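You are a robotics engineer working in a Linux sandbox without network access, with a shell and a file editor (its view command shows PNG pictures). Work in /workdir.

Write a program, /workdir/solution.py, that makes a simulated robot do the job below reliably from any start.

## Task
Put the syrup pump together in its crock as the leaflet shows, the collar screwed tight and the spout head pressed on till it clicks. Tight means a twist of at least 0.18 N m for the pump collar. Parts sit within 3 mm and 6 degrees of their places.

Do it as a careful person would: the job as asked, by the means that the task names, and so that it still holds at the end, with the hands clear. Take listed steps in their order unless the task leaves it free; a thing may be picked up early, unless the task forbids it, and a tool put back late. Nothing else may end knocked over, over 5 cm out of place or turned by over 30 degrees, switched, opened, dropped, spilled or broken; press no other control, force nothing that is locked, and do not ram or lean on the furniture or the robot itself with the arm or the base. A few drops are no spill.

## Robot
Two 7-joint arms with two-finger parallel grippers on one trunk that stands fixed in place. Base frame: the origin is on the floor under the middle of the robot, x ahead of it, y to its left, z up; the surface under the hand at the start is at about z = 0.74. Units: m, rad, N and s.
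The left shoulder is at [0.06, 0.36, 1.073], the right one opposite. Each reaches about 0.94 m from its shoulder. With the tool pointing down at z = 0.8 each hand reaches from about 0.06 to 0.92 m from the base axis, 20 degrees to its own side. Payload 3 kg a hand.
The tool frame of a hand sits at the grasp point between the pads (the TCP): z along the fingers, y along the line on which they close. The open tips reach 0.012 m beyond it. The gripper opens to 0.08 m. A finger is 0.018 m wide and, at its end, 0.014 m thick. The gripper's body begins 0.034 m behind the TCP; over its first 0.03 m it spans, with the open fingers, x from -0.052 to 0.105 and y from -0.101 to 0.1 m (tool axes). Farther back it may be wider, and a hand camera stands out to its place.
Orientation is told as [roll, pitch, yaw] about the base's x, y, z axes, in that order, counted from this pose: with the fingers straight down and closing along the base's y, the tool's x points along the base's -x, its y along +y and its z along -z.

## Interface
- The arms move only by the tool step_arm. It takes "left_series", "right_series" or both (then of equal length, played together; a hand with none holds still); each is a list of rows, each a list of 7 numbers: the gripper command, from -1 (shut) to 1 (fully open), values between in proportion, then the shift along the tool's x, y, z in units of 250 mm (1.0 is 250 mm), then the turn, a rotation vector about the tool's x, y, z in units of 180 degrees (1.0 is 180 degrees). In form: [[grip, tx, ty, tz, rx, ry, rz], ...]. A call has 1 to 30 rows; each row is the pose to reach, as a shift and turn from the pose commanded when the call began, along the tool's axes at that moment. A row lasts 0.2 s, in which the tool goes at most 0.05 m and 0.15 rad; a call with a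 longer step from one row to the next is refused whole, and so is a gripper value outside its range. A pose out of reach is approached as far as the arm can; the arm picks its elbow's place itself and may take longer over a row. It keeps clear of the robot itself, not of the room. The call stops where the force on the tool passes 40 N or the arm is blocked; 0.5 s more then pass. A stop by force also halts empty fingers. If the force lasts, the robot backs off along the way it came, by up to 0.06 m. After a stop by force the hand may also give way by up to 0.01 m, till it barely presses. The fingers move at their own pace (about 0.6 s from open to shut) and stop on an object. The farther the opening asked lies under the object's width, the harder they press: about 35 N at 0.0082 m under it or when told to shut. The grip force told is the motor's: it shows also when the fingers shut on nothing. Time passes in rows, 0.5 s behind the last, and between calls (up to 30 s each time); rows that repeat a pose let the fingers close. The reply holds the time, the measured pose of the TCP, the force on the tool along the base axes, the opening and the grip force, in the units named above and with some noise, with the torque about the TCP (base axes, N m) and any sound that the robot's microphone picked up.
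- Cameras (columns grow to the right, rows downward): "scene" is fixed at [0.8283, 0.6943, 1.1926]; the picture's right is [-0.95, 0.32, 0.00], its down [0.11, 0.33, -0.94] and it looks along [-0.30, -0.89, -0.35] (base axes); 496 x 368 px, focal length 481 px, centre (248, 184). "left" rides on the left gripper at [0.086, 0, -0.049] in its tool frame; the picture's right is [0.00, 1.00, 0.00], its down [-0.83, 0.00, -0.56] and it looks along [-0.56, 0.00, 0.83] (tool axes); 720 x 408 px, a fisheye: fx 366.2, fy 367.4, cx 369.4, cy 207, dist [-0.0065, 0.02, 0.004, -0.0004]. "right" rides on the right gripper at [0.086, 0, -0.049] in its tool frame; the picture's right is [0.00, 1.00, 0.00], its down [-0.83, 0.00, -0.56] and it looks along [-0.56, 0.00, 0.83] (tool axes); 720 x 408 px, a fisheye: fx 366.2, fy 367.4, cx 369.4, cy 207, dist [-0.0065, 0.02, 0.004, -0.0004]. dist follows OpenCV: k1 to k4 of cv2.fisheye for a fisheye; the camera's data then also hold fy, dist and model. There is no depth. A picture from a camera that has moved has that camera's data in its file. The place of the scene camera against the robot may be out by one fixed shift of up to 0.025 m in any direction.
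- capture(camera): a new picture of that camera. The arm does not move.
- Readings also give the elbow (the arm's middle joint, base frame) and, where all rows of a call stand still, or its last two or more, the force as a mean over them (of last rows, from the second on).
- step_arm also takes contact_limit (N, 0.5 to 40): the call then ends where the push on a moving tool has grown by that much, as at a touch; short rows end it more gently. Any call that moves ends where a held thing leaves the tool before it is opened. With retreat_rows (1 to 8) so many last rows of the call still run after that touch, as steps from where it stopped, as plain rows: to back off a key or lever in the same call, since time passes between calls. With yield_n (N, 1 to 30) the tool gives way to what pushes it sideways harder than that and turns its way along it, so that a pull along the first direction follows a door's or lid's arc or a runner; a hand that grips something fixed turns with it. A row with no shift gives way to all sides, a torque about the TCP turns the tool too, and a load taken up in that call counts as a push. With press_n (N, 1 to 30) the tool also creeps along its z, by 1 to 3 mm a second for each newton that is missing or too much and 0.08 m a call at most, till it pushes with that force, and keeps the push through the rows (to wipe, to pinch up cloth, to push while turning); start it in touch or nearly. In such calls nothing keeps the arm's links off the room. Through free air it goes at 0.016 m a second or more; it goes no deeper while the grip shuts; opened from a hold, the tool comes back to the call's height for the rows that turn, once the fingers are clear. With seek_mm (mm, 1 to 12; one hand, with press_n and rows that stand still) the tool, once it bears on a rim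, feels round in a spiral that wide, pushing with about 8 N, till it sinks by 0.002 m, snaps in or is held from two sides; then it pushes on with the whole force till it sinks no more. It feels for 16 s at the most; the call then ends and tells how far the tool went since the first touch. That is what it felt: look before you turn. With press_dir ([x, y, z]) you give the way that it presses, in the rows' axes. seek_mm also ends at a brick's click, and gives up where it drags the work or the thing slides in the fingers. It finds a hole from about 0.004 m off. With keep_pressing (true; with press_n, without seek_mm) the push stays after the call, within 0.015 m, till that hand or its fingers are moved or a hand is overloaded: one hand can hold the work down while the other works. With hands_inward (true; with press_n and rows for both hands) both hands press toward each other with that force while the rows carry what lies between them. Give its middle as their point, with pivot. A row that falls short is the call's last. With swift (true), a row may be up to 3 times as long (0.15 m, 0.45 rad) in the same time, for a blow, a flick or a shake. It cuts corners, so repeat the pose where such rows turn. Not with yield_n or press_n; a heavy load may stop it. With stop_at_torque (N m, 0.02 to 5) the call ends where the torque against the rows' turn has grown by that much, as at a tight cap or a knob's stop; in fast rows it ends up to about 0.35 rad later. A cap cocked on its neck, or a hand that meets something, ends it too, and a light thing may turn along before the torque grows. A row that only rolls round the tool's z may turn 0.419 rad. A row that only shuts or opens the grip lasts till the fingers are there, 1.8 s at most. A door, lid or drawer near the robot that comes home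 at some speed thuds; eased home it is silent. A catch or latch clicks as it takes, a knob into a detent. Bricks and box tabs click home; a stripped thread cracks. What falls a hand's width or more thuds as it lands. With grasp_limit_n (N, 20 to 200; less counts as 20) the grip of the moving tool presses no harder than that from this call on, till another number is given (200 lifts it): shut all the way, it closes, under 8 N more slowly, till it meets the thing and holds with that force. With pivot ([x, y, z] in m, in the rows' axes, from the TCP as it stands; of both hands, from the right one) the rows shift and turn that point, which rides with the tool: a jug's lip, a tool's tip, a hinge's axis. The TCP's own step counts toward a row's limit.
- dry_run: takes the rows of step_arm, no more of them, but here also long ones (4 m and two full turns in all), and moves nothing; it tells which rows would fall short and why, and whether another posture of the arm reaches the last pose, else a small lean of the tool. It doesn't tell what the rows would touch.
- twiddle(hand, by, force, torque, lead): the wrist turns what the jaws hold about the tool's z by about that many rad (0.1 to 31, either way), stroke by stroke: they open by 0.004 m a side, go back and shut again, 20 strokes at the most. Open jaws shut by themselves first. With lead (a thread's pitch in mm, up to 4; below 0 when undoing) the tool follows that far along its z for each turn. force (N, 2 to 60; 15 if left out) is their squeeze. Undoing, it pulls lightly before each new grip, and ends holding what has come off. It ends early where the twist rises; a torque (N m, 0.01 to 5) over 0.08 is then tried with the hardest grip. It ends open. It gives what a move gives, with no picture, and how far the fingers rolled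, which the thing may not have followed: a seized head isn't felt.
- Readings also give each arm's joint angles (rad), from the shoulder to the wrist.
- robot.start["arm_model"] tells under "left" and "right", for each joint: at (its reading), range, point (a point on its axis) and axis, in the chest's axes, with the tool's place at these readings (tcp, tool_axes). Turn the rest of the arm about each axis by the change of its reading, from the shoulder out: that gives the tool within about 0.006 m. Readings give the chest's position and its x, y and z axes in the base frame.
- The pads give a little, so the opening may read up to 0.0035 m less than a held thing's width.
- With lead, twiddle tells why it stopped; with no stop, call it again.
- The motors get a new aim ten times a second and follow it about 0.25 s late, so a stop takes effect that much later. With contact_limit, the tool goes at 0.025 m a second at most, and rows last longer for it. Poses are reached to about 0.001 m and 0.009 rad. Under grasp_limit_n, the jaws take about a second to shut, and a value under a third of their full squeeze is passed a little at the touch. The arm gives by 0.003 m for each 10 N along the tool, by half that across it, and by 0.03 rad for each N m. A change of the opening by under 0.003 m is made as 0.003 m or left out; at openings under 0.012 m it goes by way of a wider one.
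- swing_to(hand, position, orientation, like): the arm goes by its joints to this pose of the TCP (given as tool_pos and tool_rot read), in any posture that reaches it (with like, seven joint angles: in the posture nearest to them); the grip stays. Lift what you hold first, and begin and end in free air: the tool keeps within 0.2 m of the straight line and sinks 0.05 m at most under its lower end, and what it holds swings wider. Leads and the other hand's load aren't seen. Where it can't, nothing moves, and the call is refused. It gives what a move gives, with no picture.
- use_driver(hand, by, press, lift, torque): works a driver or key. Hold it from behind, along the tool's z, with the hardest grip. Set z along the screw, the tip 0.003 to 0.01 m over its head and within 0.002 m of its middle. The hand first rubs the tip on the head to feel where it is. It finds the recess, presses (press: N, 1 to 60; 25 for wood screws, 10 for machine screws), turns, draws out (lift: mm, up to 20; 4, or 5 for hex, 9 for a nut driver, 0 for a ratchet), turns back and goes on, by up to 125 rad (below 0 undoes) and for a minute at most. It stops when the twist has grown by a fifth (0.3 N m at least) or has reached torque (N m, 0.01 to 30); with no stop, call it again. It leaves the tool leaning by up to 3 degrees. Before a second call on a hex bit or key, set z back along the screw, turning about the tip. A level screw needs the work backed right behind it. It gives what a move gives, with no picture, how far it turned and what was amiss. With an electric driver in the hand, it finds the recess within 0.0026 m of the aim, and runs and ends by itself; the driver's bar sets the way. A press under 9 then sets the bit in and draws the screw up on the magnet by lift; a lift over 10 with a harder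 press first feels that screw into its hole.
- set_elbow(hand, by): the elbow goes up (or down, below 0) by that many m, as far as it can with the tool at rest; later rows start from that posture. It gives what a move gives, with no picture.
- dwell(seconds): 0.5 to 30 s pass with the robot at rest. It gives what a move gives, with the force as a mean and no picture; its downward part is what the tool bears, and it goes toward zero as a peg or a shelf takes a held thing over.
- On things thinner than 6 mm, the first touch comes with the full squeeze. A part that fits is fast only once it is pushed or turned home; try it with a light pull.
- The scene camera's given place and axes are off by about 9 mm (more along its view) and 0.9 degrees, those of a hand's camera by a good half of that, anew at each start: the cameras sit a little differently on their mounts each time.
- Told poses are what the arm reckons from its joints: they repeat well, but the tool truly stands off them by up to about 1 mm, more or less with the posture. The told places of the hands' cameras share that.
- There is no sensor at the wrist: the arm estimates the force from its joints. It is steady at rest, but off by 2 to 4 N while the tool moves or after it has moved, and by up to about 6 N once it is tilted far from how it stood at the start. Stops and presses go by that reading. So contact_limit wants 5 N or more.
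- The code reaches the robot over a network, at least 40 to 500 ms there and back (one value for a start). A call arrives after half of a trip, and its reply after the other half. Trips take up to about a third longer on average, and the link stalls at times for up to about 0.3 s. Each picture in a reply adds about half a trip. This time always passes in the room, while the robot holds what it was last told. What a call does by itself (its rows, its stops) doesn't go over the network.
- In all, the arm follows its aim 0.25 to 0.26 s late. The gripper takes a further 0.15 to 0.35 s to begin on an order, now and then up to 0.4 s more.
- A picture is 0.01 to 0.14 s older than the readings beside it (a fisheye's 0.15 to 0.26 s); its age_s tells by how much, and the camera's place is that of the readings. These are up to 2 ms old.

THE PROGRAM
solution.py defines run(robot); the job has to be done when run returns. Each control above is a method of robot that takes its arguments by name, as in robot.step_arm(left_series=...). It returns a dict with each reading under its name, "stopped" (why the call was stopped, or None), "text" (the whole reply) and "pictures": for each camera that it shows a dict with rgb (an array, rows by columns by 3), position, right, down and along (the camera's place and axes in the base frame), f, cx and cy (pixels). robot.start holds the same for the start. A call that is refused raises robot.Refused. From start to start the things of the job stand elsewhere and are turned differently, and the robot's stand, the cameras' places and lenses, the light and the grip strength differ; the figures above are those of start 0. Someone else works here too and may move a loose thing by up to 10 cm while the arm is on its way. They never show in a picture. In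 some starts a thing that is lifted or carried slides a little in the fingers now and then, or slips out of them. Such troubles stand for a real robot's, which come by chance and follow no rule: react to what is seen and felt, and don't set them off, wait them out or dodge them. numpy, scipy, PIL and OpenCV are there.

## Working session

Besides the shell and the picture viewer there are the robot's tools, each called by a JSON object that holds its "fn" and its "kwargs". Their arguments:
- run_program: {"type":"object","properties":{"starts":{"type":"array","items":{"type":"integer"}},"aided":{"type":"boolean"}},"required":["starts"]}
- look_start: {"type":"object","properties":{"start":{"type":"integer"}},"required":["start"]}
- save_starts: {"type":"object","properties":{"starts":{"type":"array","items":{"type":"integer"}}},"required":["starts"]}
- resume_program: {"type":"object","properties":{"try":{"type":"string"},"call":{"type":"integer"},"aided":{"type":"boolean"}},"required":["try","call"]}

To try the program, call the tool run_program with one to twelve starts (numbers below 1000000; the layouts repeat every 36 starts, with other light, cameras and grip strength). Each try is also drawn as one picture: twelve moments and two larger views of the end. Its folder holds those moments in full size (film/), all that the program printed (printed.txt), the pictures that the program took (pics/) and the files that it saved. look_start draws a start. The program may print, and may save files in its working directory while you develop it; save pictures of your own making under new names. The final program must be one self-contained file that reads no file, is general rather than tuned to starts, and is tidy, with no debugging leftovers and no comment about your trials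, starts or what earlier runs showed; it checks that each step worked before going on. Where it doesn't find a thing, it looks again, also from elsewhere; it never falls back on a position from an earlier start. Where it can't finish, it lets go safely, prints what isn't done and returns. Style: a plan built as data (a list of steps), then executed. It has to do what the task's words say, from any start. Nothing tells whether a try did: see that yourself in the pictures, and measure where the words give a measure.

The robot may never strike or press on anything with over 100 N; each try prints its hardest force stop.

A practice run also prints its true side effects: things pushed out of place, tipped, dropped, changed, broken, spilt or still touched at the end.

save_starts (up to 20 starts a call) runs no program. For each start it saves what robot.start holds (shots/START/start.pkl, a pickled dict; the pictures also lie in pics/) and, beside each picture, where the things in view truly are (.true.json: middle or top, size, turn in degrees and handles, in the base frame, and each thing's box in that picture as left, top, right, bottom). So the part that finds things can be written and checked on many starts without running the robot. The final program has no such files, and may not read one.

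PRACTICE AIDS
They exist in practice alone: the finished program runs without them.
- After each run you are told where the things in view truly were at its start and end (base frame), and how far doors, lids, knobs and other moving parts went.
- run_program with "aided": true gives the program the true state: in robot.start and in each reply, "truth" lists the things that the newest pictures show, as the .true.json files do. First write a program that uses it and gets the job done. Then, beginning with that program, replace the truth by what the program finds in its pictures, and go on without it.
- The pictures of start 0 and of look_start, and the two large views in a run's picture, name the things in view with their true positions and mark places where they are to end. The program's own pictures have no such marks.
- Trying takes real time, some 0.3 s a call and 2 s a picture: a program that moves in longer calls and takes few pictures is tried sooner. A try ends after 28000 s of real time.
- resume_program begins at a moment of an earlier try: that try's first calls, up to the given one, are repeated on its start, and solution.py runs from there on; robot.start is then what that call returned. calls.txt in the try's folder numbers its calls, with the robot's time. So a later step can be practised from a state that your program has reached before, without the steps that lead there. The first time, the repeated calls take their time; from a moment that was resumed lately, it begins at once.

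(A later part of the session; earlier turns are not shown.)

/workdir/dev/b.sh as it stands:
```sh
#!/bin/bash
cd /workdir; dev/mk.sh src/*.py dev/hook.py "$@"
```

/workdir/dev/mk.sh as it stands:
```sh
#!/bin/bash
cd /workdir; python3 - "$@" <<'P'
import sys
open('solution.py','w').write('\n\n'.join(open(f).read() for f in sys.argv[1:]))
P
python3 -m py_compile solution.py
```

```bash
cd /workdir && cat src/80_job.py dev/hook.py dev/lg.sh dev/r2.py
```

```text
# ---------------------------------------------------------------- the job

ATTEMPTS = 12
NUDGES = np.vstack([np.zeros(3), circle(6)[[0, 2, 4, 1, 3, 5]]])
TIGHT_TORQUE = 0.4  # well over the 0.18 N m asked for, as the arm feels a twist only roughly


def seen_in_hand(view, body):
    """The held body where the view shows it: it may have slid or tipped between the fingers."""
    def fitted(guess):
        held = inv(view.hand) @ guess.frame
        spread = np.array([0.0002, 0.0001, 0.0001, 0.002, 0.003])
        return fit_edges([view], lambda n: body.at(view.hand @ frame_of(n[:3], (*n[3:], 0)) @ held), spread, (5, 3, 2, 2))

    near, near_share = fitted(body)
    far, far_share = fitted(slide_to_edges([view], body.moved(-0.012 * UP), [UP], 0.013))
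    note("in hand", near_share, (near.foot - body.foot) * 1e3, np.degrees(difference(body.frame, near.frame)[1]), far_share, (far.foot - body.foot) * 1e3)
    return far if far_share > max(0.35, near_share + 0.1) else near


def sits_right(step, seat, part, above=0.0):
    """Whether the part is in its place, or on its axis and up to so far above it."""
    shift = part.top - part.at(seat).top
    askew = norm(difference(seat, part.frame)[1]) if step.kind is SPOUT else part.tilt
    return norm(shift - np.clip(shift[2], 0, above) * UP) < 0.0027 and askew < 0.09


class Job:
    def __init__(self, robot):
        self.link = Link(robot)
        self.scene = Scene(self.link)
        self.mishaps = Trouble, robot.Refused
        self.to_do = list(PLAN)
        self.calibrated = False
        self.carried = None  # the grasp on a part that may still be put back
        self.failed = []  # the tool frames in which the present part couldn't be taken

    def take(self, grasp):
        scene, step, arm = self.scene, grasp.step, grasp.arm
        kind, taking = step.kind, grasp.start @ inv(grasp.held)
        scene.loose[kind] = scene.loose[kind].at(grasp.start)
        scene.swing(arm, taking, grasp.taking_posture)
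        arm.jaws(step.gape)
        arm.go(raised(taking, HOVER))
        arm.feel(raised(scene.confirm(arm, kind) @ inv(grasp.held), 0.035))
        taking = scene.confirm(arm, kind) @ inv(grasp.held)
        arm.creep(raised(taking, 0.035))
        self.failed.append(taking)
        if arm.feel(taking) > 0.003:
            raise Trouble(f"something is in the hand's way at the {kind.name}")
        arm.creep(taking)
        part = scene.loose.pop(kind)
        if kind is SEAL and on_post(part):
            self.ease_off_post(arm, taking)
        arm.jaws(0, 4, grasp_limit_n=step.squeeze)
        self.check_hold(grasp)
        if step.finish != "lay aside" and kind is not SEAL:
            was = part
            part = settle([scene.look(arm)], kind, part, 0.002)
            note("gripped", kind.name, (part.foot - was.foot) @ arm.frame[:3, :3] * 1e3, truth=(kind, part))
        grasp.start, grasp.held = part.frame, inv(arm.frame) @ part.frame
        self.carried = grasp
        self.failed.pop()

    def ease_off_post(self, arm, taking):
        """The seal is gripped only when it is squashed, which its post prevents. Jaws that stop half way ease it onto the post's top."""
        arm.jaws(0.031, 4, grasp_limit_n=ACROSS.squeeze)
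        if arm.move(raised(taking, 0.0051), step=0.0003):
            arm.move(raised(taking, 0.0051), step=0.0003)

    def check_hold(self, grasp):
        grasp.arm.hold(3)
        note("holds", grasp.step.kind.name, grasp.arm.opening, truth=(grasp.step.kind, None))
        if not grasp.step.widths[0] <= grasp.arm.opening <= grasp.step.widths[1]:
            raise Trouble(f"the fingers don't hold the {grasp.step.kind.name}")

    def release(self, grasp):
        """Lets go of the part. A seal that is held by its wall is wiped flat, or it might stay hanging on a finger."""
        arm, gape, self.carried = grasp.arm, grasp.step.gape, None
        if grasp.step.kind is SEAL and arm.opening < BY_WALL.widths[1]:
            arm.feel(raised(arm.frame, 0.0025 - headroom(arm.frame, hand_boxes(0))), 0.001, 8)
            gape, down = BY_WALL.gape, arm.frame
            arm.jaws(gape, 3)
            arm.visit([down @ frame_of((0, 0.015 * way, 0)) for way in (1, 1, 1, 0, -1, -1, -1, 0, 0)])
        arm.let_go(gape)

    def carry(self, grasp, goal, posture):
        """Carries the held part to over this frame of it."""
        load = Body(grasp.step.kind.lathes, grasp.held).surface()
        grasp.arm.go(raised(grasp.arm.frame, 0.02), step=0.003)
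        self.scene.carry_over(grasp.arm, load, goal @ inv(grasp.held), posture)

    def put_down(self, grasp, goal, posture):
        """Sets the held part down in this frame of it, and lets go."""
        arm, down = grasp.arm, goal @ inv(grasp.held)
        if norm(arm.frame[:3, 3] - down[:3, 3]) > 0.025:
            self.carry(grasp, raised(goal, 0.06), posture)
            arm.go(raised(down, 0.04))
        arm.feel(down, 0.001)
        self.release(grasp)

    def aim(self, step, grasp, within):
        """Looks at the crock and the held part, and returns the tool frame that brings the part to its seat."""
        view = self.scene.look(grasp.arm)
        part = Body(step.kind.lathes, view.hand @ grasp.held)
        if step.kind is not SEAL:  # which is squashed out of shape
            part = seen_in_hand(view, part)
            grasp.held = inv(view.hand) @ part.frame
        note("held", step.kind.name, truth=(step.kind, part))
        if len(self.scene.crock.outline(view, (part,))[0]) > 60:
            self.scene.track_crock([view], within, (part,))
        return frame_of(self.scene.seat(step)[:3, 3] - grasp.end[:3, 3]) @ grasp.end @ inv(grasp.held)

    def lower(self, step, grasp):
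        """Brings the held part over its seat and lowers it in, feeling for the way where it catches."""
        scene, arm = self.scene, grasp.arm
        entry = scene.crock.surface()[:, 2].max() - scene.seat(step)[2, 3]
        self.carry(grasp, raised(grasp.end, entry + 0.025 - step.short), grasp.putting_posture)
        self.check_hold(grasp)
        home = self.aim(step, grasp, 0.008)
        beyond = 0 if step.finish == "drop in" else 0.004
        for reach in (0.0013, 0.0026):
            arm.go(raised(home, entry + 0.02))
            home = self.aim(step, grasp, 0.004)
            for nudge in reach * NUDGES:
                goal = frame_of(nudge) @ home
                arm.creep(raised(goal, min(arm.frame[2, 3] - home[2, 3], entry) + 0.004))
                left = arm.feel(raised(goal, step.short - beyond), beyond + 0.0015, step.push) - beyond
                note("lowered", step.kind.name, left * 1e3, (arm.frame - home)[:2, 3] * 1e3, truth=(step.kind, None))
                self.check_hold(grasp)
                if left < 0.003:
                    self.carried = None
                    return
        raise Trouble(f"the {step.kind.name} doesn't go in")

    def click_on(self, arm):
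        for force in (10, 20, 25, 30, 30):
            reply = arm.press(force, 10)
            note("press", force, arm.frame[:3, 3], reply.get("heard"))
            if reply.get("heard"):
                return
        raise Trouble("the spout head doesn't click")

    def place(self, step):
        """Brings the part from the table to its seat, by way of a free spot if it has to be set up first."""
        scene, kind = self.scene, step.kind
        if kind is SPOUT:
            scene.read_label()
        for _ in range(4):
            if kind not in scene.loose:
                raise Trouble(f"the {kind.name} is not to be seen")
            spot, obstacles = scene.free_spot(kind), scene.obstacles(kind)
            grasps = [best_grasp(arm, ways, obstacles, self.failed)
                      for ways in ways_to_fit(step, scene.loose[kind], scene.seat(step), spot) for arm in scene.arms]
            grasp = min(filter(None, grasps), key=lambda grasp: grasp.cost, default=None)
            if not grasp:
                raise Trouble(f"the {kind.name} is out of reach")
            note("grasp", kind.name, grasp.step.finish, grasp.arm.side, grasp.cost, *[np.degrees(np.arccos(min(1, -(f @ inv(grasp.held))[2, 2]))) for f in (grasp.start, grasp.end)])
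            self.take(grasp)
            if grasp.step.finish != "lay aside":
                self.lower(step, grasp)
                if step.finish == "click on":
                    self.click_on(grasp.arm)
                self.release(grasp)
                return
            self.put_down(grasp, grasp.end, grasp.putting_posture)
            scene.examine(kind, spot)
        raise Trouble(f"the {kind.name} doesn't stay upright")

    def reach_over(self, step, tips, width):
        """Brings an upright hand over the seated part. Returns its arm and the frame with the fingertips at this height on the part."""
        scene = self.scene
        arm = scene.nearest_arm(scene.crock.foot)

        def frame():
            return hand_frame(scene.seat(step)[:3, 3] + (tips + 0.012) * UP, arm.facing(scene.crock.foot))

        view = scene.look_from(arm, raised(frame(), 0.035))
        scene.track_crock([view], 0.008, (Body(step.kind.lathes, scene.seat(step)),))
        arm.jaws(width)
        arm.creep(raised(frame(), 0.02))
        return arm, frame()

    def centre(self, step):
        """Closes the jaws to the seal's width just over the neck's rim, from two sides in turn, which nudges it into its recess."""
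        arm, rim = self.reach_over(step, 0.004, step.gape)
        for turn in (-np.pi / 4, np.pi / 4):
            around = rim @ frame_of(turn=turn * UP)
            arm.go(raised(around, 0.015))
            if arm.feel(around) < 0.003:
                arm.creep(around)
                arm.jaws(0.04, 3)
                arm.jaws(step.gape, 3)
            arm.go(raised(around, 0.02))

    def push_home(self, step):
        arm, flange = self.reach_over(step, 0.112, 0.03)
        arm.feel(raised(flange, -0.004))
        arm.press(15)
        note("pushed", (arm.frame - flange)[2, 3] * 1e3, truth=(step.kind, None))
        arm.go(raised(flange, 0.04))

    def is_tight(self, arm):
        """Twists what is between the jaws slowly, while pressing the crock onto the table so that it doesn't turn along."""
        arm.jaws(0, 4, grasp_limit_n=200)
        for rows in (30, 20):
            arm.press(28)
            stroke = [(np.zeros(3), 0.02 * (row + 1) * UP) for row in range(rows)]
            stopped = arm.play(stroke, press_n=28, stop_at_torque=TIGHT_TORQUE)["stopped"]
            note("tight", stopped, arm.read("moment"), truth=(COLLAR, None))
            if "torque" not in (stopped or ""):
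                return False
        return True

    def screw_tight(self, step, part):
        above = part.foot[2] - self.scene.seat(step)[2, 3]
        arm, grip = self.reach_over(step, above + step.tips, step.gape)
        if arm.feel(grip) > 0.003:
            raise Trouble("something is in the hand's way at the collar")
        for _ in range(18):
            arm.creep(grip)
            reply = self.link.call("twiddle", hand=arm.side, by=3.0, force=30, torque=0.08, lead=3)
            note("twiddle", reply["fingers rolled"], reply["stopped"], arm.frame[:3, 3], truth=(COLLAR, None))
            sunk = 0.003 * reply["fingers rolled"] / (2 * np.pi)
            grip, above = raised(grip, -np.clip(above, 0, sunk)), above - sunk
            if reply["stopped"]:
                if self.is_tight(arm):
                    arm.let_go(step.gape)
                    return
                arm.move(raised(arm.frame, 0.001))
                arm.jaws(step.gape, 3)
        raise Trouble("the collar doesn't get tight")

    def fit(self, step, part):
        """Does a step of the plan; part is given if it is on its seat already."""
        scene = self.scene
        if not part:
            self.place(step)
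        if step.finish == "centre":
            self.centre(step)
        if step.finish == "push home":
            self.push_home(step)
        if step.finish == "screw tight":
            part = part or scene.on_seat(step)
            if not part or not sits_right(step, scene.seat(step), part, step.short + 0.001):
                raise Trouble("the collar doesn't sit on the neck")
            self.screw_tight(step, part)
        part = scene.on_seat(step)
        if not part or not sits_right(step, scene.seat(step), part):
            raise Trouble(f"the {step.kind.name} is not in its place")
        if step.finish != "drop in":
            scene.join(step.kind, part)

    def free_hands(self):
        """Sets down what a hand still holds, and takes the hands away."""
        grasp, self.carried = self.carried, None
        try:
            if grasp:
                grasp.arm.hold(3)
            if grasp and grasp.arm.opening > 0.002:
                aside = grasp.step.finish == "lay aside"
                self.put_down(grasp, *((grasp.end, grasp.putting_posture) if aside else (grasp.start, grasp.taking_posture)))
        except self.mishaps as mishap:
            print(f"Setting down failed: {mishap}.")
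        for arm in sorted(self.scene.arms, key=lambda arm: (arm.frame[2, 3] > TRAVEL_Z - 0.03, -abs(arm.frame[1, 3]))):
            if arm.frame[2, 3] < TRAVEL_Z - 0.03:
                arm.let_go(arm.opening + (0.016 if arm.grip == -1 else 0))
            arm.park()

    def first_look(self):
        scene = self.scene
        scene.find_crock()
        scene.survey([step.kind for step in PLAN], [view for arm in scene.arms[::-1] for view in scene.calibrate(arm)])
        self.calibrated = True

    def locate(self, step, views):
        """Returns the step's part if it is on its seat; if it is found elsewhere, it waits as loose."""
        scene = self.scene
        part = scene.on_seat(step)
        if part and sits_right(step, scene.seat(step), part, step.short + 0.001 if step.finish in ("push home", "screw tight") else 0):
            scene.loose.pop(step.kind, None)
            return part
        if part:
            scene.loose[step.kind] = part
        elif not scene.track_down(step.kind, views):
            scene.track_down(step.kind, [view for arm in scene.arms for view in scene.sweep(arm, WIDE_SWEEP)])
        return None

    def look_again(self):
        """Finds everything anew after a mishap, which may have undone the step before. Returns the next part if it is on its seat."""
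        scene, step, done = self.scene, self.to_do[0], PLAN[:-len(self.to_do)]
        scene.find_crock()
        views = [view for arm in scene.arms[::-1] for view in scene.sweep(arm)]
        scene.survey([step.kind for step in self.to_do], views)
        part = self.locate(step, views)
        if done and done[-1].finish != "drop in" and step.kind in scene.loose and scene.loose[step.kind].foot[2] < TABLE_Z + 0.03:
            scene.take_off(done[-1].kind)
            before = self.locate(done[-1], views)
            if before:
                scene.join(done[-1].kind, before)
            else:
                self.to_do.insert(0, done[-1])
        return part

    def work(self):
        for _ in range(ATTEMPTS):
            try:
                self.free_hands()
                part = self.look_again() if self.calibrated else self.first_look()
                while self.to_do:
                    self.fit(self.to_do[0], part)
                    self.to_do, self.failed, part = self.to_do[1:], [], None
                break
            except self.mishaps as mishap:
                note("TROUBLE", mishap, truth=(self.to_do[0].kind, None))
        self.free_hands()


def run(robot):
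    job = Job(robot)
    try:
        job.work()
    except job.mishaps as mishap:
        print(f"Stopped: {mishap}.")
    if job.to_do:
        print(f"Not done: {', '.join(step.kind.name for step in job.to_do)}.")
    else:
        print("The pump is put together, the collar is tight and the spout head has clicked.")
# ---- dev hook
import pickle as _pk, time as _time
np.set_printoptions(precision=4, suppress=True, linewidth=200)
_KN = {'crock': 'syrup crock', 'neck seal': 'neck seal', 'barrel': 'pump barrel', 'ball': 'valve ball', 'spring': 'pump spring', 'plunger': 'pump plunger', 'portion ring': 'portion ring', 'collar': 'pump collar', 'spout head': 'spout head'}
_G = dict(link=None, n=0, T={}, views=[], notes=[], job=None, quiet=[])
def _fmt(x):
    if isinstance(x, (float, np.floating)): return f'{x:.4g}'
    if isinstance(x, np.ndarray): return str(np.round(x, 4 if np.abs(x).max() < 1.5 and x.size == 3 and abs(x[2]) > 0.7 and abs(x[0]) > 0.2 else 1).tolist())
    return str(x)
def note(*a, truth=None):
    L = _G['link']; s = f"[{_G['n']}|{L.readings['clock']:.0f}|v{len(_G['views'])-1}] " + ' '.join(map(_fmt, a))
    if truth and _KN[truth[0].name] in _G['T']:
        t = _G['T'][_KN[truth[0].name]]; s += f" || T {t['centre']} tilt {t['tilt']} yaw {t['yaw']} z {t['foot_top_z']}"
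        if truth[1] is not None:
            b = truth[1]; h = t['size'][2] / 2; c = carry(b.frame, np.array([0.028 if truth[0] is SPOUT else 0, 0, h])); s += f" err {np.round((c - t['centre']) * 1e3, 1).tolist()}"
            if truth[0] in (SPOUT, CROCK): s += f" dyaw {np.degrees(wrap(bearing(b.frame[:3, 0]) - np.radians(t['yaw'] - 90))):.1f}"
    _G['notes'].append(s); open('log.txt', 'a').write(s + '\n')
    if a[0] in ('TROUBLE',): print(s[:200])
_call = Link.call
def _logged(self, control, **kw):
    _G['link'] = self; _G['n'] += 1; r = _call(self, control, **kw)
    for t in r.get('truth') or []:
        o = _G['T'].get(t['name']); _G['T'][t['name']] = t
        if o and norm(np.subtract(o['centre'], t['centre'])) > 0.004 and max(o['foot_top_z'][0], t['foot_top_z'][0]) < 0.757: note('MOVED', t['name'], o['centre'], t['centre'], t['tilt'])
    hs = [h for h in ('left', 'right') if h + '_series' in kw or kw.get('hand') == h]
    if r.get('stopped') or r.get('heard'): note('  stop', control, str(r.get('stopped'))[:110], r.get('heard'), *[np.array(r[h + k], float) for h in hs for k in ('_tool_pos', '_wrist_force')], *[r[h + '_opening'] for h in hs])
    J = _G['job']; t = _G['T'].get(_KN[J.to_do[0].kind.name]) if J and J.to_do else None
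    if hs: open('trace.txt', 'a').write(f"[{_G['n']}|{r['clock']:.1f}] {control} {len(kw.get(hs[0] + '_series', ''))} " + ' '.join(f'{k}={v}' for k, v in kw.items() if k in ('contact_limit', 'press_n', 'grasp_limit_n', 'stop_at_torque', 'seek_mm')) + f" {hs[0][0]} " + ' '.join(str(r[hs[0] + k]) for k in ('_tool_pos', '_tool_rot', '_wrist_force', '_opening', '_gripper_force')) + f" Mz {r[hs[0] + '_moment'][2]} {str(r.get('stopped') or '')[:60]} {r.get('heard') or ''}" + (f" T {t['centre']} {t['tilt']} {t['yaw']}" if t else '') + '\n')
    if control == 'capture':
        h = kw['camera']; L = self.readings; p = dict(r['pictures'][h]); p['rgb'] = cv2.imencode('.png', p['rgb'])[1]
        _G['views'].append(dict(pic=p, hand=h, pose=np.r_[L[h + '_tool_pos'], L[h + '_tool_rot']], w=L[h + '_opening'], q=L[h + '_joint angles'], T={k: v for k, v in _G['T'].items()}, n=_G['n']))
    return r
Link.call = _logged
_init = Job.__init__
def _newinit(self, robot): _init(self, robot); _G['job'] = self
Job.__init__ = _newinit
_fit = Job.fit
_KINDS = {k.name: k for k in (CROCK, *(s.kind for s in PLAN))}
def _dump(self, again):
    S = self.scene
    _pk.dump(dict(crock=S.crock.frame, fitted={k.name: f for k, f in S.fitted.items()}, loose={k.name: b.frame for k, b in S.loose.items()}, stands=S.stands, clutter=S.clutter, on_table=S.on_table, mounts=[a.mount for a in S.arms],
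                  grips=[a.grip for a in S.arms], left=len(self.to_do), again=again, failed=self.failed, model=self.link.readings['arm_model'], T=_G['T']), open(f"state_{_G['n']}.pkl", 'wb'))
    note('STEP', self.to_do[0].kind.name, again)
def _newfit(self, step, part):
    if not part: _dump(self, False)
    return _fit(self, step, part)
Job.fit = _newfit
_again = Job.look_again
def _newagain(self):
    if _G.pop('skip', False): return None
    _dump(self, True); _G['fails'] = _G.get('fails', 0) + 1
    if _G['fails'] > _G.get('most', 7): raise RuntimeError('too many')
    return _again(self)
Job.look_again = _newagain
def _resume(robot, path, steps=None):
    J, again = _restore(robot, path); J.calibrated = True; _G['skip'] = not again
    if steps: del PLAN[len(PLAN) - len(J.to_do) + steps:]; J.to_do = J.to_do[:steps]
    try: J.work(); print('left:', [s.kind.name for s in J.to_do])
    finally: _pk.dump(dict(views=_G['views'], mounts={a.side: a.mount for a in J.scene.arms}, notes=_G['notes']), open('views.pkl', 'wb'))
def _restore(robot, path):
    D = _pk.load(open(path, 'rb')); robot.start['arm_model'] = D['model']; J = Job(robot); S = J.scene; _G['link'] = J.link; _G['T'] = D['T']
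    S.crock = S.crock.at(D['crock'])
    for n, f in D['fitted'].items():
        if n != 'crock': S.join(_KINDS[n], Body(_KINDS[n].lathes, D['crock'] @ f))
    S.loose = {_KINDS[n]: Body(_KINDS[n].lathes, f) for n, f in D['loose'].items()}; S.stands, S.clutter, S.on_table = D['stands'], D['clutter'], D['on_table']
    for a, m, g in zip(S.arms, D['mounts'], D['grips']): a.mount, a.grip = m, g
    J.to_do = J.to_do[-D['left']:]; J.failed = D['failed']
    return J, D['again']
_run = run
def run(robot):
    t0 = _time.process_time()
    try: _run(robot)
    except RuntimeError as e: print(e)
    finally:
        J = _G['job']
        _pk.dump(dict(views=_G['views'], mounts={a.side: a.mount for a in J.scene.arms}, notes=_G['notes']), open('views.pkl', 'wb'))
        print('cpu', round(_time.process_time() - t0), 'calls', _G['n'], 'views', len(_G['views']))
#!/bin/bash
# lg.sh run from to [trace]
f=/workdir/runs/$1/${4:-log}.txt; awk -F'[][|]' -v a=$2 -v b=$3 '$2>=a && $2<=b' $f | sed 's/stopped in row/r/; s/ hand): the/)/; s/; the comm[a-z ]*//; s/, / /g; s/\.0\b//g' | cut -c1-230
PLAN[2:] = []
_survey = Scene.survey
Scene.survey = lambda self, kinds, views: _survey(self, kinds + [BALL, SPRING, PLUNGER, COLLAR, RING, SPOUT], views)
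```

```bash
cd /workdir && dev/b.sh && wc solution.py
```

```text
 1857 11139 94376 solution.py
```

{"fn": "run_program", "kwargs": {"starts": [20,23,26,28,31,33], "aided": true}}

```text
start 20: the program ran to its end; ended at 1439 s after 654 calls; force stops 0; side effects: none; picture: runs/063_start20/film.png
truly, at the start (base frame, m): neck seal middle [0.52, 0.114, 0.759], turned -116.0 degrees; pump barrel middle [0.886, 0.075, 0.796], turned -62.0 degrees; valve ball middle [0.814, 0.227, 0.748], turned -15.0 degrees; pump spring middle [0.574, 0.063, 0.765], turned 7.0 degrees; pump plunger middle [0.422, 0.063, 0.779], turned -115.0 degrees; portion ring middle [0.555, -0.121, 0.747], turned 152.0 degrees; pump collar middle [0.454, -0.224, 0.752], turned -81.0 degrees; spout head middle [0.365, -0.126, 0.755], turned -56.0 degrees; syrup pump leaflet middle [0.69, -0.252, 0.873], turned -135.0 degrees; valve rest middle [0.534, 0.143, 0.75], turned -116.0 degrees; syrup crock middle [0.601, -0.035, 0.809], turned -135.0 degrees; drying block middle [0.76, 0.095, 0.765], turned -135.0 degrees
truly, at the end (base frame, m): pump plunger middle [0.601, -0.036, 0.89], turned -177.0 degrees; portion ring middle [0.601, -0.035, 0.899], turned 91.0 degrees; pump collar middle [0.6, -0.035, 0.879], turned 70.0 degrees; spout head middle [0.581, -0.016, 0.932], turned -135.0 degrees
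The pump is put together, the collar is tight and the spout head has clicked.
cpu 71 calls 654 views 90

start 23: the program ran to its end; ended at 1475 s after 755 calls; force stops 0; side effects: none; picture: runs/063_start23/film.png
truly, at the start (base frame, m): neck seal middle [0.506, 0.041, 0.759], turned -137.0 degrees; pump barrel middle [0.868, 0.163, 0.796], turned -29.0 degrees; valve ball middle [0.634, -0.025, 0.748], turned -175.0 degrees; pump spring middle [0.581, -0.214, 0.765], turned 37.0 degrees; pump plunger middle [0.791, -0.056, 0.779], turned -7.0 degrees; portion ring middle [0.415, -0.093, 0.747], turned 64.0 degrees; pump collar middle [0.418, -0.313, 0.752], turned 103.0 degrees; spout head middle [0.37, -0.163, 0.755], turned 132.0 degrees; valve rest middle [0.529, 0.063, 0.75], turned -137.0 degrees; syrup crock middle [0.601, -0.106, 0.809], turned -135.0 degrees; syrup pump leaflet middle [0.686, -0.326, 0.873], turned -139.0 degrees
truly, at the end (base frame, m): pump plunger middle [0.601, -0.103, 0.89], turned 142.0 degrees; portion ring middle [0.601, -0.103, 0.899], turned -160.0 degrees; pump collar middle [0.601, -0.103, 0.879], turned 140.0 degrees; spout head middle [0.582, -0.083, 0.932], turned -137.0 degrees
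[248|432|v40] TROUBLE the left arm stopped: stopped in row 4 (left hand): the held thing left the tool; the commanded pose is now the measured one || T [0.869, 0.164, 0.798] tilt 1 yaw -28.0 z [0.742,
The pump is put together, the collar is tight and the spout head has clicked.
cpu 101 calls 755 views 114

start 26: the program ran to its end; ended at 1528 s after 739 calls; force stops 0; side effects: none; picture: runs/063_start26/film.png
truly, at the start (base frame, m): neck seal middle [0.646, 0.076, 0.759], turned -129.0 degrees; pump barrel middle [0.523, 0.007, 0.796], turned -34.0 degrees; valve ball middle [0.588, 0.118, 0.748], turned 23.0 degrees; pump spring middle [0.573, 0.053, 0.765], turned -177.0 degrees; pump plunger middle [0.696, -0.139, 0.779], turned -59.0 degrees; portion ring middle [0.443, -0.221, 0.747], turned 83.0 degrees; pump collar middle [0.464, -0.328, 0.752], turned -25.0 degrees; spout head middle [0.362, -0.149, 0.755], turned 175.0 degrees; valve rest middle [0.666, 0.101, 0.75], turned -129.0 degrees; syrup pump leaflet middle [0.803, -0.231, 0.873], turned -134.0 degrees; syrup crock middle [0.601, -0.106, 0.809], turned -135.0 degrees; drying block middle [0.76, 0.025, 0.765], turned -135.0 degrees; orange granola card middle [0.837, 0.387, 0.771], turned -135.0 degrees; teal muesli card middle [0.868, 0.356, 0.771], turned -135.0 degrees; card holder middle [0.852, 0.371, 0.751], turned -135.0 degrees
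truly, at the end (base frame, m): pump plunger middle [0.601, -0.106, 0.89], turned 23.0 degrees; portion ring middle [0.6, -0.105, 0.899], turned -105.0 degrees; pump collar middle [0.601, -0.106, 0.879], turned -31.0 degrees; spout head middle [0.58, -0.086, 0.932], turned -133.0 degrees
[429|804|v66] TROUBLE the collar is not where it was || T [0.52, -0.309, 0.752] tilt 0 yaw -25.0 z [0.74, 0.764]
The pump is put together, the collar is tight and the spout head has clicked.
cpu 88 calls 739 views 113

start 28: the program ran to its end; ended at 2604 s after 1369 calls; force stops 0; side effects: none; picture: runs/063_start28/film.png
truly, at the start (base frame, m): neck seal middle [0.744, 0.21, 0.759], turned -127.0 degrees; pump barrel middle [0.587, 0.163, 0.796], turned -115.0 degrees; valve ball middle [0.677, -0.086, 0.748], turned 125.0 degrees; pump spring middle [0.728, 0.337, 0.765], turned -67.0 degrees; pump plunger middle [0.489, 0.119, 0.779], turned -63.0 degrees; portion ring middle [0.822, 0.027, 0.747], turned -61.0 degrees; pump collar middle [0.523, -0.168, 0.752], turned 147.0 degrees; spout head middle [0.444, -0.05, 0.755], turned 7.0 degrees; syrup crock middle [0.672, 0.035, 0.809], turned -135.0 degrees; valve rest middle [0.763, 0.235, 0.75], turned -127.0 degrees
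truly, at the end (base frame, m): pump plunger middle [0.674, 0.036, 0.89], turned -30.0 degrees; portion ring middle [0.822, 0.027, 0.747], turned -61.0 degrees; pump collar middle [0.674, 0.036, 0.879], turned -42.0 degrees; spout head middle [0.444, -0.05, 0.755], turned 7.0 degrees
[456|819|v67] TROUBLE the right arm stopped: stopped in row 23 (right hand): the held thing left the tool; the commanded pose is now the measured one || T [0.506, -0.019, 0.753] tilt 3 yaw -151.0 z [0
[667|1341|v100] TROUBLE the right arm stopped: stopped in row 3 (right hand): the arm was blocked (forearm on something outside); the commanded pose is now the measured one || T [0.822, 0.027, 0.747] 
[783|1545|v125] TROUBLE the right arm stopped: stopped in row 2 (right hand): the arm was blocked (forearm on something outside); the commanded pose is now the measured one || T [0.822, 0.027, 0.747] 
[899|1754|v150] TROUBLE the right arm stopped: stopped in row 3 (right hand): the arm was blocked (forearm on something outside); the commanded pose is now the measured one || T [0.822, 0.027, 0.747] 
[1015|1962|v175] TROUBLE the right arm stopped: stopped in row 2 (right hand): the arm was blocked (forearm on something outside); the commanded pose is now the measured one || T [0.822, 0.027, 0.747]
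[1131|2174|v200] TROUBLE the right arm stopped: stopped in row 2 (right hand): the arm was blocked (forearm on something outside); the commanded pose is now the measured one || T [0.822, 0.027, 0.747]
[1247|2384|v225] TROUBLE the right arm stopped: stopped in row 2 (right hand): the arm was blocked (forearm on something outside); the commanded pose is now the measured one || T [0.822, 0.027, 0.747]
[1363|2594|v250] TROUBLE the right arm stopped: stopped in row 2 (right hand): the arm was blocked (forearm on something outside); the commanded pose is now the measured one || T [0.822, 0.027, 0.747]
too many
cpu 190 calls 1369 views 251

start 31: the program ran to its end; ended at 1467 s after 744 calls; force stops 0; side effects: none; picture: runs/063_start31/film.png
truly, at the start (base frame, m): neck seal middle [0.631, 0.067, 0.759], turned -146.0 degrees; pump barrel middle [0.53, 0.079, 0.796], turned 11.0 degrees; valve ball middle [0.445, 0.003, 0.748], turned 72.0 degrees; pump spring middle [0.64, 0.173, 0.765], turned -21.0 degrees; pump plunger middle [0.551, -0.218, 0.779], turned 141.0 degrees; portion ring middle [0.605, -0.224, 0.747], turned -46.0 degrees; pump collar middle [0.46, -0.226, 0.752], turned -80.0 degrees; spout head middle [0.395, -0.103, 0.755], turned -102.0 degrees; syrup crock middle [0.601, -0.106, 0.809], turned -135.0 degrees; valve rest middle [0.658, 0.085, 0.75], turned -146.0 degrees; syrup pump leaflet middle [0.812, -0.319, 0.873], turned -139.0 degrees
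truly, at the end (base frame, m): pump plunger middle [0.602, -0.103, 0.89], turned 82.0 degrees; portion ring middle [0.602, -0.103, 0.899], turned 162.0 degrees; pump collar middle [0.602, -0.103, 0.879], turned 148.0 degrees; spout head middle [0.582, -0.083, 0.932], turned -136.0 degrees
[138|227|v27] TROUBLE the fingers don't hold the neck seal || T [0.641, 0.087, 0.766] tilt 90 yaw -18.0 z [0.737, 0.794]
The pump is put together, the collar is tight and the spout head has clicked.
cpu 88 calls 744 views 111

start 33: the program ran to its end; ended at 1472 s after 749 calls; force stops 0; side effects: none; picture: runs/063_start33/film.png
truly, at the start (base frame, m): neck seal middle [0.612, 0.105, 0.759], turned -137.0 degrees; pump barrel middle [0.742, -0.047, 0.796], turned -39.0 degrees; valve ball middle [0.422, 0.062, 0.748], turned 134.0 degrees; pump spring middle [0.584, -0.222, 0.765], turned -54.0 degrees; pump plunger middle [0.478, 0.027, 0.779], turned -120.0 degrees; portion ring middle [0.684, -0.107, 0.747], turned 2.0 degrees; pump collar middle [0.338, -0.048, 0.752], turned -114.0 degrees; spout head middle [0.527, -0.165, 0.755], turned -88.0 degrees; syrup pump leaflet middle [0.744, -0.313, 0.873], turned -131.0 degrees; syrup crock middle [0.601, -0.035, 0.809], turned -135.0 degrees; valve rest middle [0.635, 0.127, 0.75], turned -137.0 degrees; drying block middle [0.76, 0.095, 0.765], turned -135.0 degrees
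truly, at the end (base frame, m): pump plunger middle [0.602, -0.031, 0.89], turned -104.0 degrees; portion ring middle [0.602, -0.031, 0.899], turned -132.0 degrees; pump collar middle [0.601, -0.031, 0.879], turned -141.0 degrees; spout head middle [0.583, -0.01, 0.932], turned -138.0 degrees
[142|238|v27] TROUBLE the fingers don't hold the neck seal || T [0.613, 0.106, 0.762] tilt 9 yaw -133.0 z [0.755, 0.77]
The pump is put together, the collar is tight and the spout head has clicked.
cpu 91 calls 749 views 111
```

```bash
cd /workdir && dev/lg.sh 063_start28 440 790 | cut -c1-220; dev/lg.sh 063_start28 655 672 trace
```

```text
[442|791|v65] confirm collar 0.8318 [0.5233 -0.1686 0.74] || T [0.523 -0.168 0.752] tilt 0 yaw 147 z [0.74 0.764] err [0.3 -0.6 0]
[445|799|v66] confirm collar 0.7665 [0.5234 -0.1683 0.74] || T [0.523 -0.168 0.752] tilt 0 yaw 147 z [0.74 0.764] err [0.4 -0.3 0]
[452|810|v66] holds collar 0.0525 || T [0.523 -0.169 0.752] tilt 0 yaw 148 z [0.74 0.764]
[454|811|v67] gripped collar [-0 -0.4 0] || T [0.523 -0.169 0.752] tilt 0 yaw 148 z [0.74 0.764] err [0.3 0.3 0]
[455|814|v67] carry 0.9853 0.9853 24
[456|819|v67]   stop step_arm r 23 (right) held thing left the tool[0.6426 -0.0316 0.9855] [-0.4 1.2 0.1] 0
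[456|819|v67] TROUBLE the right arm stopped: r 23 (right) held thing left the tool|| T [0.506 -0.019 0.753] tilt 3 yaw -151 z [0.74 0.767]
[463|829|v67] STEP collar True
[470|839|v69] first look 0.6677 [0.6723 0.0354 0.74]
[519|895|v81] crock 0.7919 [0.1 -0.1 0] || T [0.672 0.035 0.809] tilt 0 yaw -135 z [0.74 0.878] err [0.4 0.2 -0] dyaw 1
[519|895|v81] found collar 0.85 [0.5069 -0.017 0.74] || T [0.506 -0.017 0.752] tilt 0 yaw -168 z [0.74 0.764] err [0.9 -0 0]
[519|895|v81] found portion ring 0.8433 [0.8227 0.0271 0.74] || T [0.822 0.027 0.747] tilt 0 yaw -61 z [0.74 0.755] err [0.7 0.1 0.5]
[519|895|v81] found spout head 0.8064 [0.441 -0.0224 0.74] || T [0.444 -0.05 0.755] tilt 0 yaw 7 z [0.74 0.771] err [0.6 -0.1 0.5] dyaw 0.4
[519|895|v81] stand 32 0.2681
[528|919|v83] crock 0.8864 [-0.1 -0.4 0] || T [0.672 0.035 0.809] tilt 0 yaw -135 z [0.74 0.878] err [0.3 -0.1 -0] dyaw 0
[528|919|v83] on seat collar 0.01894 [0.4 0.6 -2.2] [0.1 0.8 0] || T [0.506 -0.017 0.752] tilt 0 yaw -168 z [0.74 0.764] err [166.8 52.4 125.2]
[528|919|v83] candidate collar 0.8498 [0.5069 -0.017 0.7518] 0 || T [0.506 -0.017 0.752] tilt 0 yaw -168 z [0.74 0.764]
[528|919|v83] candidate collar 0.3825 [1.1076 0.3875 0.7518] 180 || T [0.506 -0.017 0.752] tilt 0 yaw -168 z [0.74 0.764]
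[528|919|v83] candidate collar 0.3665 [1.0388 0.4598 0.7518] 0 || T [0.506 -0.017 0.752] tilt 0 yaw -168 z [0.74 0.764]
[528|919|v83] candidate collar 0.3444 [1.162 0.5843 0.7518] 0 || T [0.506 -0.017 0.752] tilt 0 yaw -168 z [0.74 0.764]
[544|962|v86] examined collar 0.8307 [0.5062 -0.0169 0.7518] 0 || T [0.506 -0.017 0.752] tilt 0 yaw -168 z [0.74 0.764]
[555|984|v88] crock 0.8013 [-0.3 0.3 0] || T [0.672 0.035 0.809] tilt 0 yaw -135 z [0.74 0.878] err [0.1 0.2 -0] dyaw 0
[555|984|v88] on seat plunger 0.7371 [0.2123 0.5341 1.1262] [0.1 0.2 0] || T [0.672 0.036 0.89] tilt 0 yaw -26 z [0.851 0.93] err [0.1 -0.2 0.6]
[555|984|v88] STEP collar False
[555|984|v88] grasp collar screw tight left 0.7075 0 0
[561|999|v89] confirm collar 0.8988 [0.507 -0.017 0.74] || T [0.506 -0.017 0.752] tilt 0 yaw -168 z [0.74 0.764] err [1 -0 0]
[564|1007|v90] confirm collar 0.8092 [0.5071 -0.017 0.74] || T [0.506 -0.017 0.752] tilt 0 yaw -168 z [0.74 0.764] err [1.1 0 0]
[572|1020|v90] holds collar 0.0534 || T [0.506 -0.016 0.752] tilt 0 yaw -168 z [0.74 0.764]
[574|1021|v91] gripped collar [-0.5 0.5 -0] || T [0.506 -0.016 0.752] tilt 0 yaw -168 z [0.74 0.764] err [1.5 -0.4 0]
[575|1023|v91] carry 0.9853 0.9853 31
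[578|1034|v91] holds collar 0.0522 || T [0.673 0.035 0.966] tilt 0 yaw -8 z [0.954 0.978]
[580|1035|v92] in hand 0.2927 [0.3 -0.2 -0.1] [0 0 -0] 0.3148 [0.263 -0.134 -0.7075]
[580|1035|v92] held collar || T [0.673 0.035 0.966] tilt 0 yaw -8 z [0.954 0.978] err [-0.8 0.4 0.6]
[580|1035|v92] crock 0.7608 [0.1 -0 0] || T [0.672 0.035 0.809] tilt 0 yaw -135 z [0.74 0.878] err [0.1 0.2 -0] dyaw 0
[583|1037|v93] in hand 0.4222 [0.5 -0.3 -0.1] [0 0.1 -0] 0.4201 [0.6 -0.3 0]
[583|1037|v93] held collar || T [0.673 0.035 0.962] tilt 0 yaw -9 z [0.95 0.974] err [-0.1 -0 0.6]
[583|1037|v93] crock 0.7677 [-0 -0.1 0] || T [0.672 0.035 0.809] tilt 0 yaw -135 z [0.74 0.878] err [0.1 0 -0] dyaw 0
[587|1047|v93]   stop step_arm r 30 (left) force on the tool changed by as much as was askedNone [0.6728 0.0365 0.9071] [1.5 1.8 -0.8] 0.0522
[587|1047|v93] lowered collar 0.6645 [1.7 1] || T [0.674 0.036 0.888] tilt 0 yaw -9 z [0.876 0.901]
[588|1048|v93] holds collar 0.0522 || T [0.674 0.036 0.888] tilt 0 yaw -9 z [0.876 0.901]
[602|1076|v95] crock 0.778 [1.1 0.2 0] || T [0.673 0.036 0.809] tilt 0 yaw -135 z [0.74 0.878] err [0.2 -0.8 -0] dyaw 0
[602|1076|v95] on seat collar 0.8228 [0.3 -0.2 9.6] [0.1 -0.5 -0] || T [0.673 0.036 0.888] tilt 0 yaw -6 z [0.876 0.9] err [0.4 -0.9 1]
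[607|1086|v96] crock 0.7754 [0.2 -0.1 0] || T [0.673 0.036 0.809] tilt 0 yaw -135 z [0.74 0.878] err [0.4 -0.9 -0] dyaw 0
[616|1116|v96] twiddle 3.002 None [0.6733 0.035 0.9057] || T [0.673 0.036 0.887] tilt 0 yaw -177 z [0.875 0.899]
[618|1132|v96] twiddle 3.002 None [0.6728 0.0359 0.9032] || T [0.673 0.036 0.886] tilt 0 yaw 12 z [0.874 0.898]
[622|1169|v96] twiddle 3.002 None [0.6728 0.0355 0.9012] || T [0.673 0.036 0.884] tilt 0 yaw -160 z [0.872 0.896]
[626|1187|v96] twiddle 3.002 None [0.6728 0.0357 0.9006] || T [0.673 0.036 0.883] tilt 0 yaw 28 z [0.871 0.895]
[630|1215|v96] twiddle 3.002 None [0.6731 0.0355 0.8994] || T [0.673 0.036 0.881] tilt 0 yaw -144 z [0.869 0.893]
[633|1242|v96] twiddle 3.002 None [0.6731 0.0353 0.8984] || T [0.673 0.036 0.88] tilt 0 yaw 45 z [0.868 0.892]
[636|1265|v96]   stop twiddle the twist at the wrist rose to the torque asked for None [0.6734 0.0357 0.8971] [-2.6 1 1.1] 0.0675
[636|1265|v96] twiddle 1.117 the twist at the wrist rose to the torque asked for [0.6734 0.0357 0.8971] || T [0.673 0.036 0.879] tilt 0 yaw -23 z [0.867 0.891]
[639|1274|v96]   stop step_arm r 11 (left) torque grew by the amount askedNone [0.6735 0.0358 0.8954] [-5.1 2.3 4.9] 0.0531
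[639|1274|v96] tight r 11 (left) torque grew by the amount asked[-0.1 -0.2 -0] || T [0.673 0.036 0.879] tilt 0 yaw -32 z [0.867 0.891]
[641|1281|v96]   stop step_arm r 11 (left) torque grew by the amount askedNone [0.6742 0.0359 0.8951] [-5.1 2.8 5.5] 0.0531
[641|1281|v96] tight r 11 (left) torque grew by the amount asked[-0.2 -0.1 -0.2] || T [0.674 0.036 0.879] tilt 0 yaw -42 z [0.867 0.891]
[655|1307|v98] crock 0.8481 [0.9 0.3 0] || T [0.674 0.036 0.809] tilt 0 yaw -136 z [0.74 0.878] err [0.3 -0.5 -0] dyaw 1
[655|1307|v98] on seat collar 0.813 [-0.1 0 0.1] [-0 -0 -0] || T [0.674 0.036 0.879] tilt 0 yaw -42 z [0.867 0.891] err [0.1 -0.5 0.5]
[655|1307|v98] STEP portion ring False
[655|1307|v98] grasp portion ring set down right 15.11 22.92 22.92
[662|1328|v99] confirm portion ring 0.9429 [0.8219 0.0273 0.74] || T [0.822 0.027 0.747] tilt 0 yaw -61 z [0.74 0.755] err [-0.1 0.3 0.5]
[663|1335|v99]   stop step_arm r 28 (right) arm was blocked (forearm on something outside)None [0.8275 0.0298 0.8113] [-1.6 -0.2 0] 0.0442
[664|1338|v99]   stop step_arm r 10 (right) arm was blocked (forearm on something outside)None [0.8286 0.0309 0.8119] [-0.9 0.7 0.1] 0.0442
[666|1339|v100] confirm portion ring 0.933 [0.8223 0.0274 0.74] || T [0.822 0.027 0.747] tilt 0 yaw -61 z [0.74 0.755] err [0.3 0.4 0.5]
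[667|1341|v100]   stop step_arm r 3 (right) arm was blocked (forearm on something outside)None [0.8278 0.0312 0.8106] [-1.6 0.4 0.5] 0.0442
[667|1341|v100] TROUBLE the right arm stopped: r 3 (right) arm was blocked (forearm on something outside)|| T [0.822 0.027 0.747] tilt 0 yaw -61 z [0.74 0.755]
[673|1352|v100] STEP portion ring True
[680|1363|v102] first look 0.2461 [0.6749 0.0363 0.74]
[683|1366|v103] first look 0.2477 [0.6652 0.0216 0.74]
[687|1371|v104] first look 0.6095 [0.6746 0.0359 0.74]
[737|1432|v116] crock 0.8521 [-0.2 -0.1 0] || T [0.674 0.036 0.809] tilt 0 yaw -136 z [0.74 0.878] err [0.4 -0.3 -0] dyaw 1
[737|1432|v116] found portion ring 0.8414 [0.8226 0.0271 0.74] || T [0.822 0.027 0.747] tilt 0 yaw -61 z [0.74 0.755] err [0.6 0.1 0.5]
[737|1432|v116] found spout head 0.7997 [0.4412 -0.0225 0.74] || T [0.444 -0.05 0.755] tilt 0 yaw 7 z [0.74 0.771] err [0.8 -0.2 0.5] dyaw 0.5
[737|1432|v116] stand 32 0.2996
[746|1454|v118] crock 0.823 [-0.2 -0.1 0] || T [0.674 0.036 0.809] tilt 0 yaw -136 z [0.74 0.878] err [0.2 -0.3 -0] dyaw 0
[746|1454|v118] on seat portion ring 0.001047 [0.2 0.1 2.2] [0.2 0.3 -0] || T [0.822 0.027 0.747] tilt 0 yaw -61 z [0.74 0.755] err [-147.6 8.7 153.7]
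[746|1454|v118] candidate portion ring 0.8413 [0.8226 0.0271 0.7474] 0 || T [0.822 0.027 0.747] tilt 0 yaw -61 z [0.74 0.755]
[761|1491|v121] examined portion ring 0.914 [0.8227 0.0269 0.7474] 0 || T [0.822 0.027 0.747] tilt 0 yaw -61 z [0.74 0.755]
[771|1513|v123] crock 0.7936 [0.1 0 0] || T [0.674 0.036 0.809] tilt 0 yaw -136 z [0.74 0.878] err [0.3 -0.3 -0] dyaw 0
[771|1513|v123] on seat collar 0.8129 [-0.1 0 0.1] [-0.2 -0.1 -0] || T [0.674 0.036 0.879] tilt 0 yaw -42 z [0.867 0.891] err [0.3 -0.2 0.5]
[771|1513|v123] STEP portion ring False
[771|1513|v123] grasp portion ring set down right 13.95 22.92 22.92
[778|1534|v124] confirm portion ring 0.9365 [0.8225 0.0275 0.74] || T [0.822 0.027 0.747] tilt 0 yaw -61 z [0.74 0.755] err [0.5 0.5 0.5]
[780|1542|v124]   stop step_arm r 2 (right) arm was blocked (forearm on something outside)None [0.8278 0.0323 0.8108] [-1.5 -1.1 -0.1] 0.0442
[782|1543|v125] confirm portion ring 0.9349 [0.8223 0.0274 0.74] || T [0.822 0.027 0.747] tilt 0 yaw -61 z [0.74 0.755] err [0.3 0.4 0.5]
[783|1545|v125]   stop step_arm r 2 (right) arm was blocked (forearm on something outside)None [0.8275 0.0312 0.8109] [-0.6 0.1 -0.2] 0.0442
[783|1545|v125] TROUBLE the right arm stopped: r 2 (right) arm was blocked (forearm on something outside)|| T [0.822 0.027 0.747] tilt 0 yaw -61 z [0.74 0.755]
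[789|1556|v125] STEP portion ring True
[656|1312.7] step_arm 5  l [0.6743 0.0356 1.0999] [0.004 0.003 -1.785] [-1.2 0.2 -0.7] 0.0762 0 Mz -0.13   T [0.822 0.027 0.747] 0 -61
[657|1316.2] swing_to 0  l [0.3805 0.4991 1.1198] [-0.003 0.002 0] [-1.1 1 0.1] 0.0762 0.2 Mz -0.12   T [0.822 0.027 0.747] 0 -61
[658|1319.9] swing_to 0  r [0.8141 0.0231 1.0997] [-0.005 -0.398 0.658] [-1.1 -0.3 0.7] 0.016 0 Mz 0.27   T [0.822 0.027 0.747] 0 -61
[659|1321.4] step_arm 2  r [0.8141 0.0228 1.0998] [-0.003 -0.398 0.658] [-1.4 -0.4 0.8] 0.0442 0.1 Mz 0.26   T [0.822 0.027 0.747] 0 -61
[660|1327.3] step_arm 26  r [0.8223 0.0276 0.8479] [0.005 -0.401 0.655] [-2 0.8 -0.5] 0.0442 0 Mz 0.03   T [0.822 0.027 0.747] 0 -61
[663|1335.2] step_arm 28 contact_limit=6 r [0.8275 0.0298 0.8113] [-0.003 -0.424 0.646] [-1.6 -0.2 0] 0.0442 0.1 Mz 0.22 r 28 (right) arm was blocked (forearm  T [0.822 0.027 0.747] 0 -61
[664|1337.7] step_arm 10 contact_limit=6 r [0.8286 0.0309 0.8119] [-0.005 -0.43 0.651] [-0.9 0.7 0.1] 0.0442 0.1 Mz 0.23 r 10 (right) arm was blocked (forearm  T [0.822 0.027 0.747] 0 -61
[667|1340.8] step_arm 3  r [0.8278 0.0312 0.8106] [0.002 -0.424 0.651] [-1.6 0.4 0.5] 0.0442 0 Mz 0.35 r 3 (right) arm was blocked (forearm   T [0.822 0.027 0.747] 0 -61
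[668|1341.6] step_arm 1  r [0.8274 0.031 0.8105] [0.002 -0.424 0.651] [-1.5 0.4 0.3] 0.0442 0.1 Mz 0.37   T [0.822 0.027 0.747] 0 -61
[669|1342.9] step_arm 3  r [0.8273 0.0311 0.8105] [0.002 -0.424 0.653] [-1.5 0.4 0.4] 0.0442 0 Mz 0.37   T [0.822 0.027 0.747] 0 -61
[670|1344.2] step_arm 3  r [0.8223 0.0272 0.8229] [0.002 -0.423 0.651] [-1.3 1 -1.2] 0.0442 0.1 Mz 0.23   T [0.822 0.027 0.747] 0 -61
[671|1345.9] step_arm 5  r [0.8228 0.0263 0.8674] [0.002 -0.421 0.651] [-0.6 0.2 -0.6] 0.0442 0 Mz 0.04   T [0.822 0.027 0.747] 0 -61
[672|1348] step_arm 7  r [0.8142 0.0219 1.0996] [0.002 -0.419 0.651] [-0.6 0.5 -0.2] 0.0442 0 Mz 0.16   T [0.822 0.027 0.747] 0 -61
```

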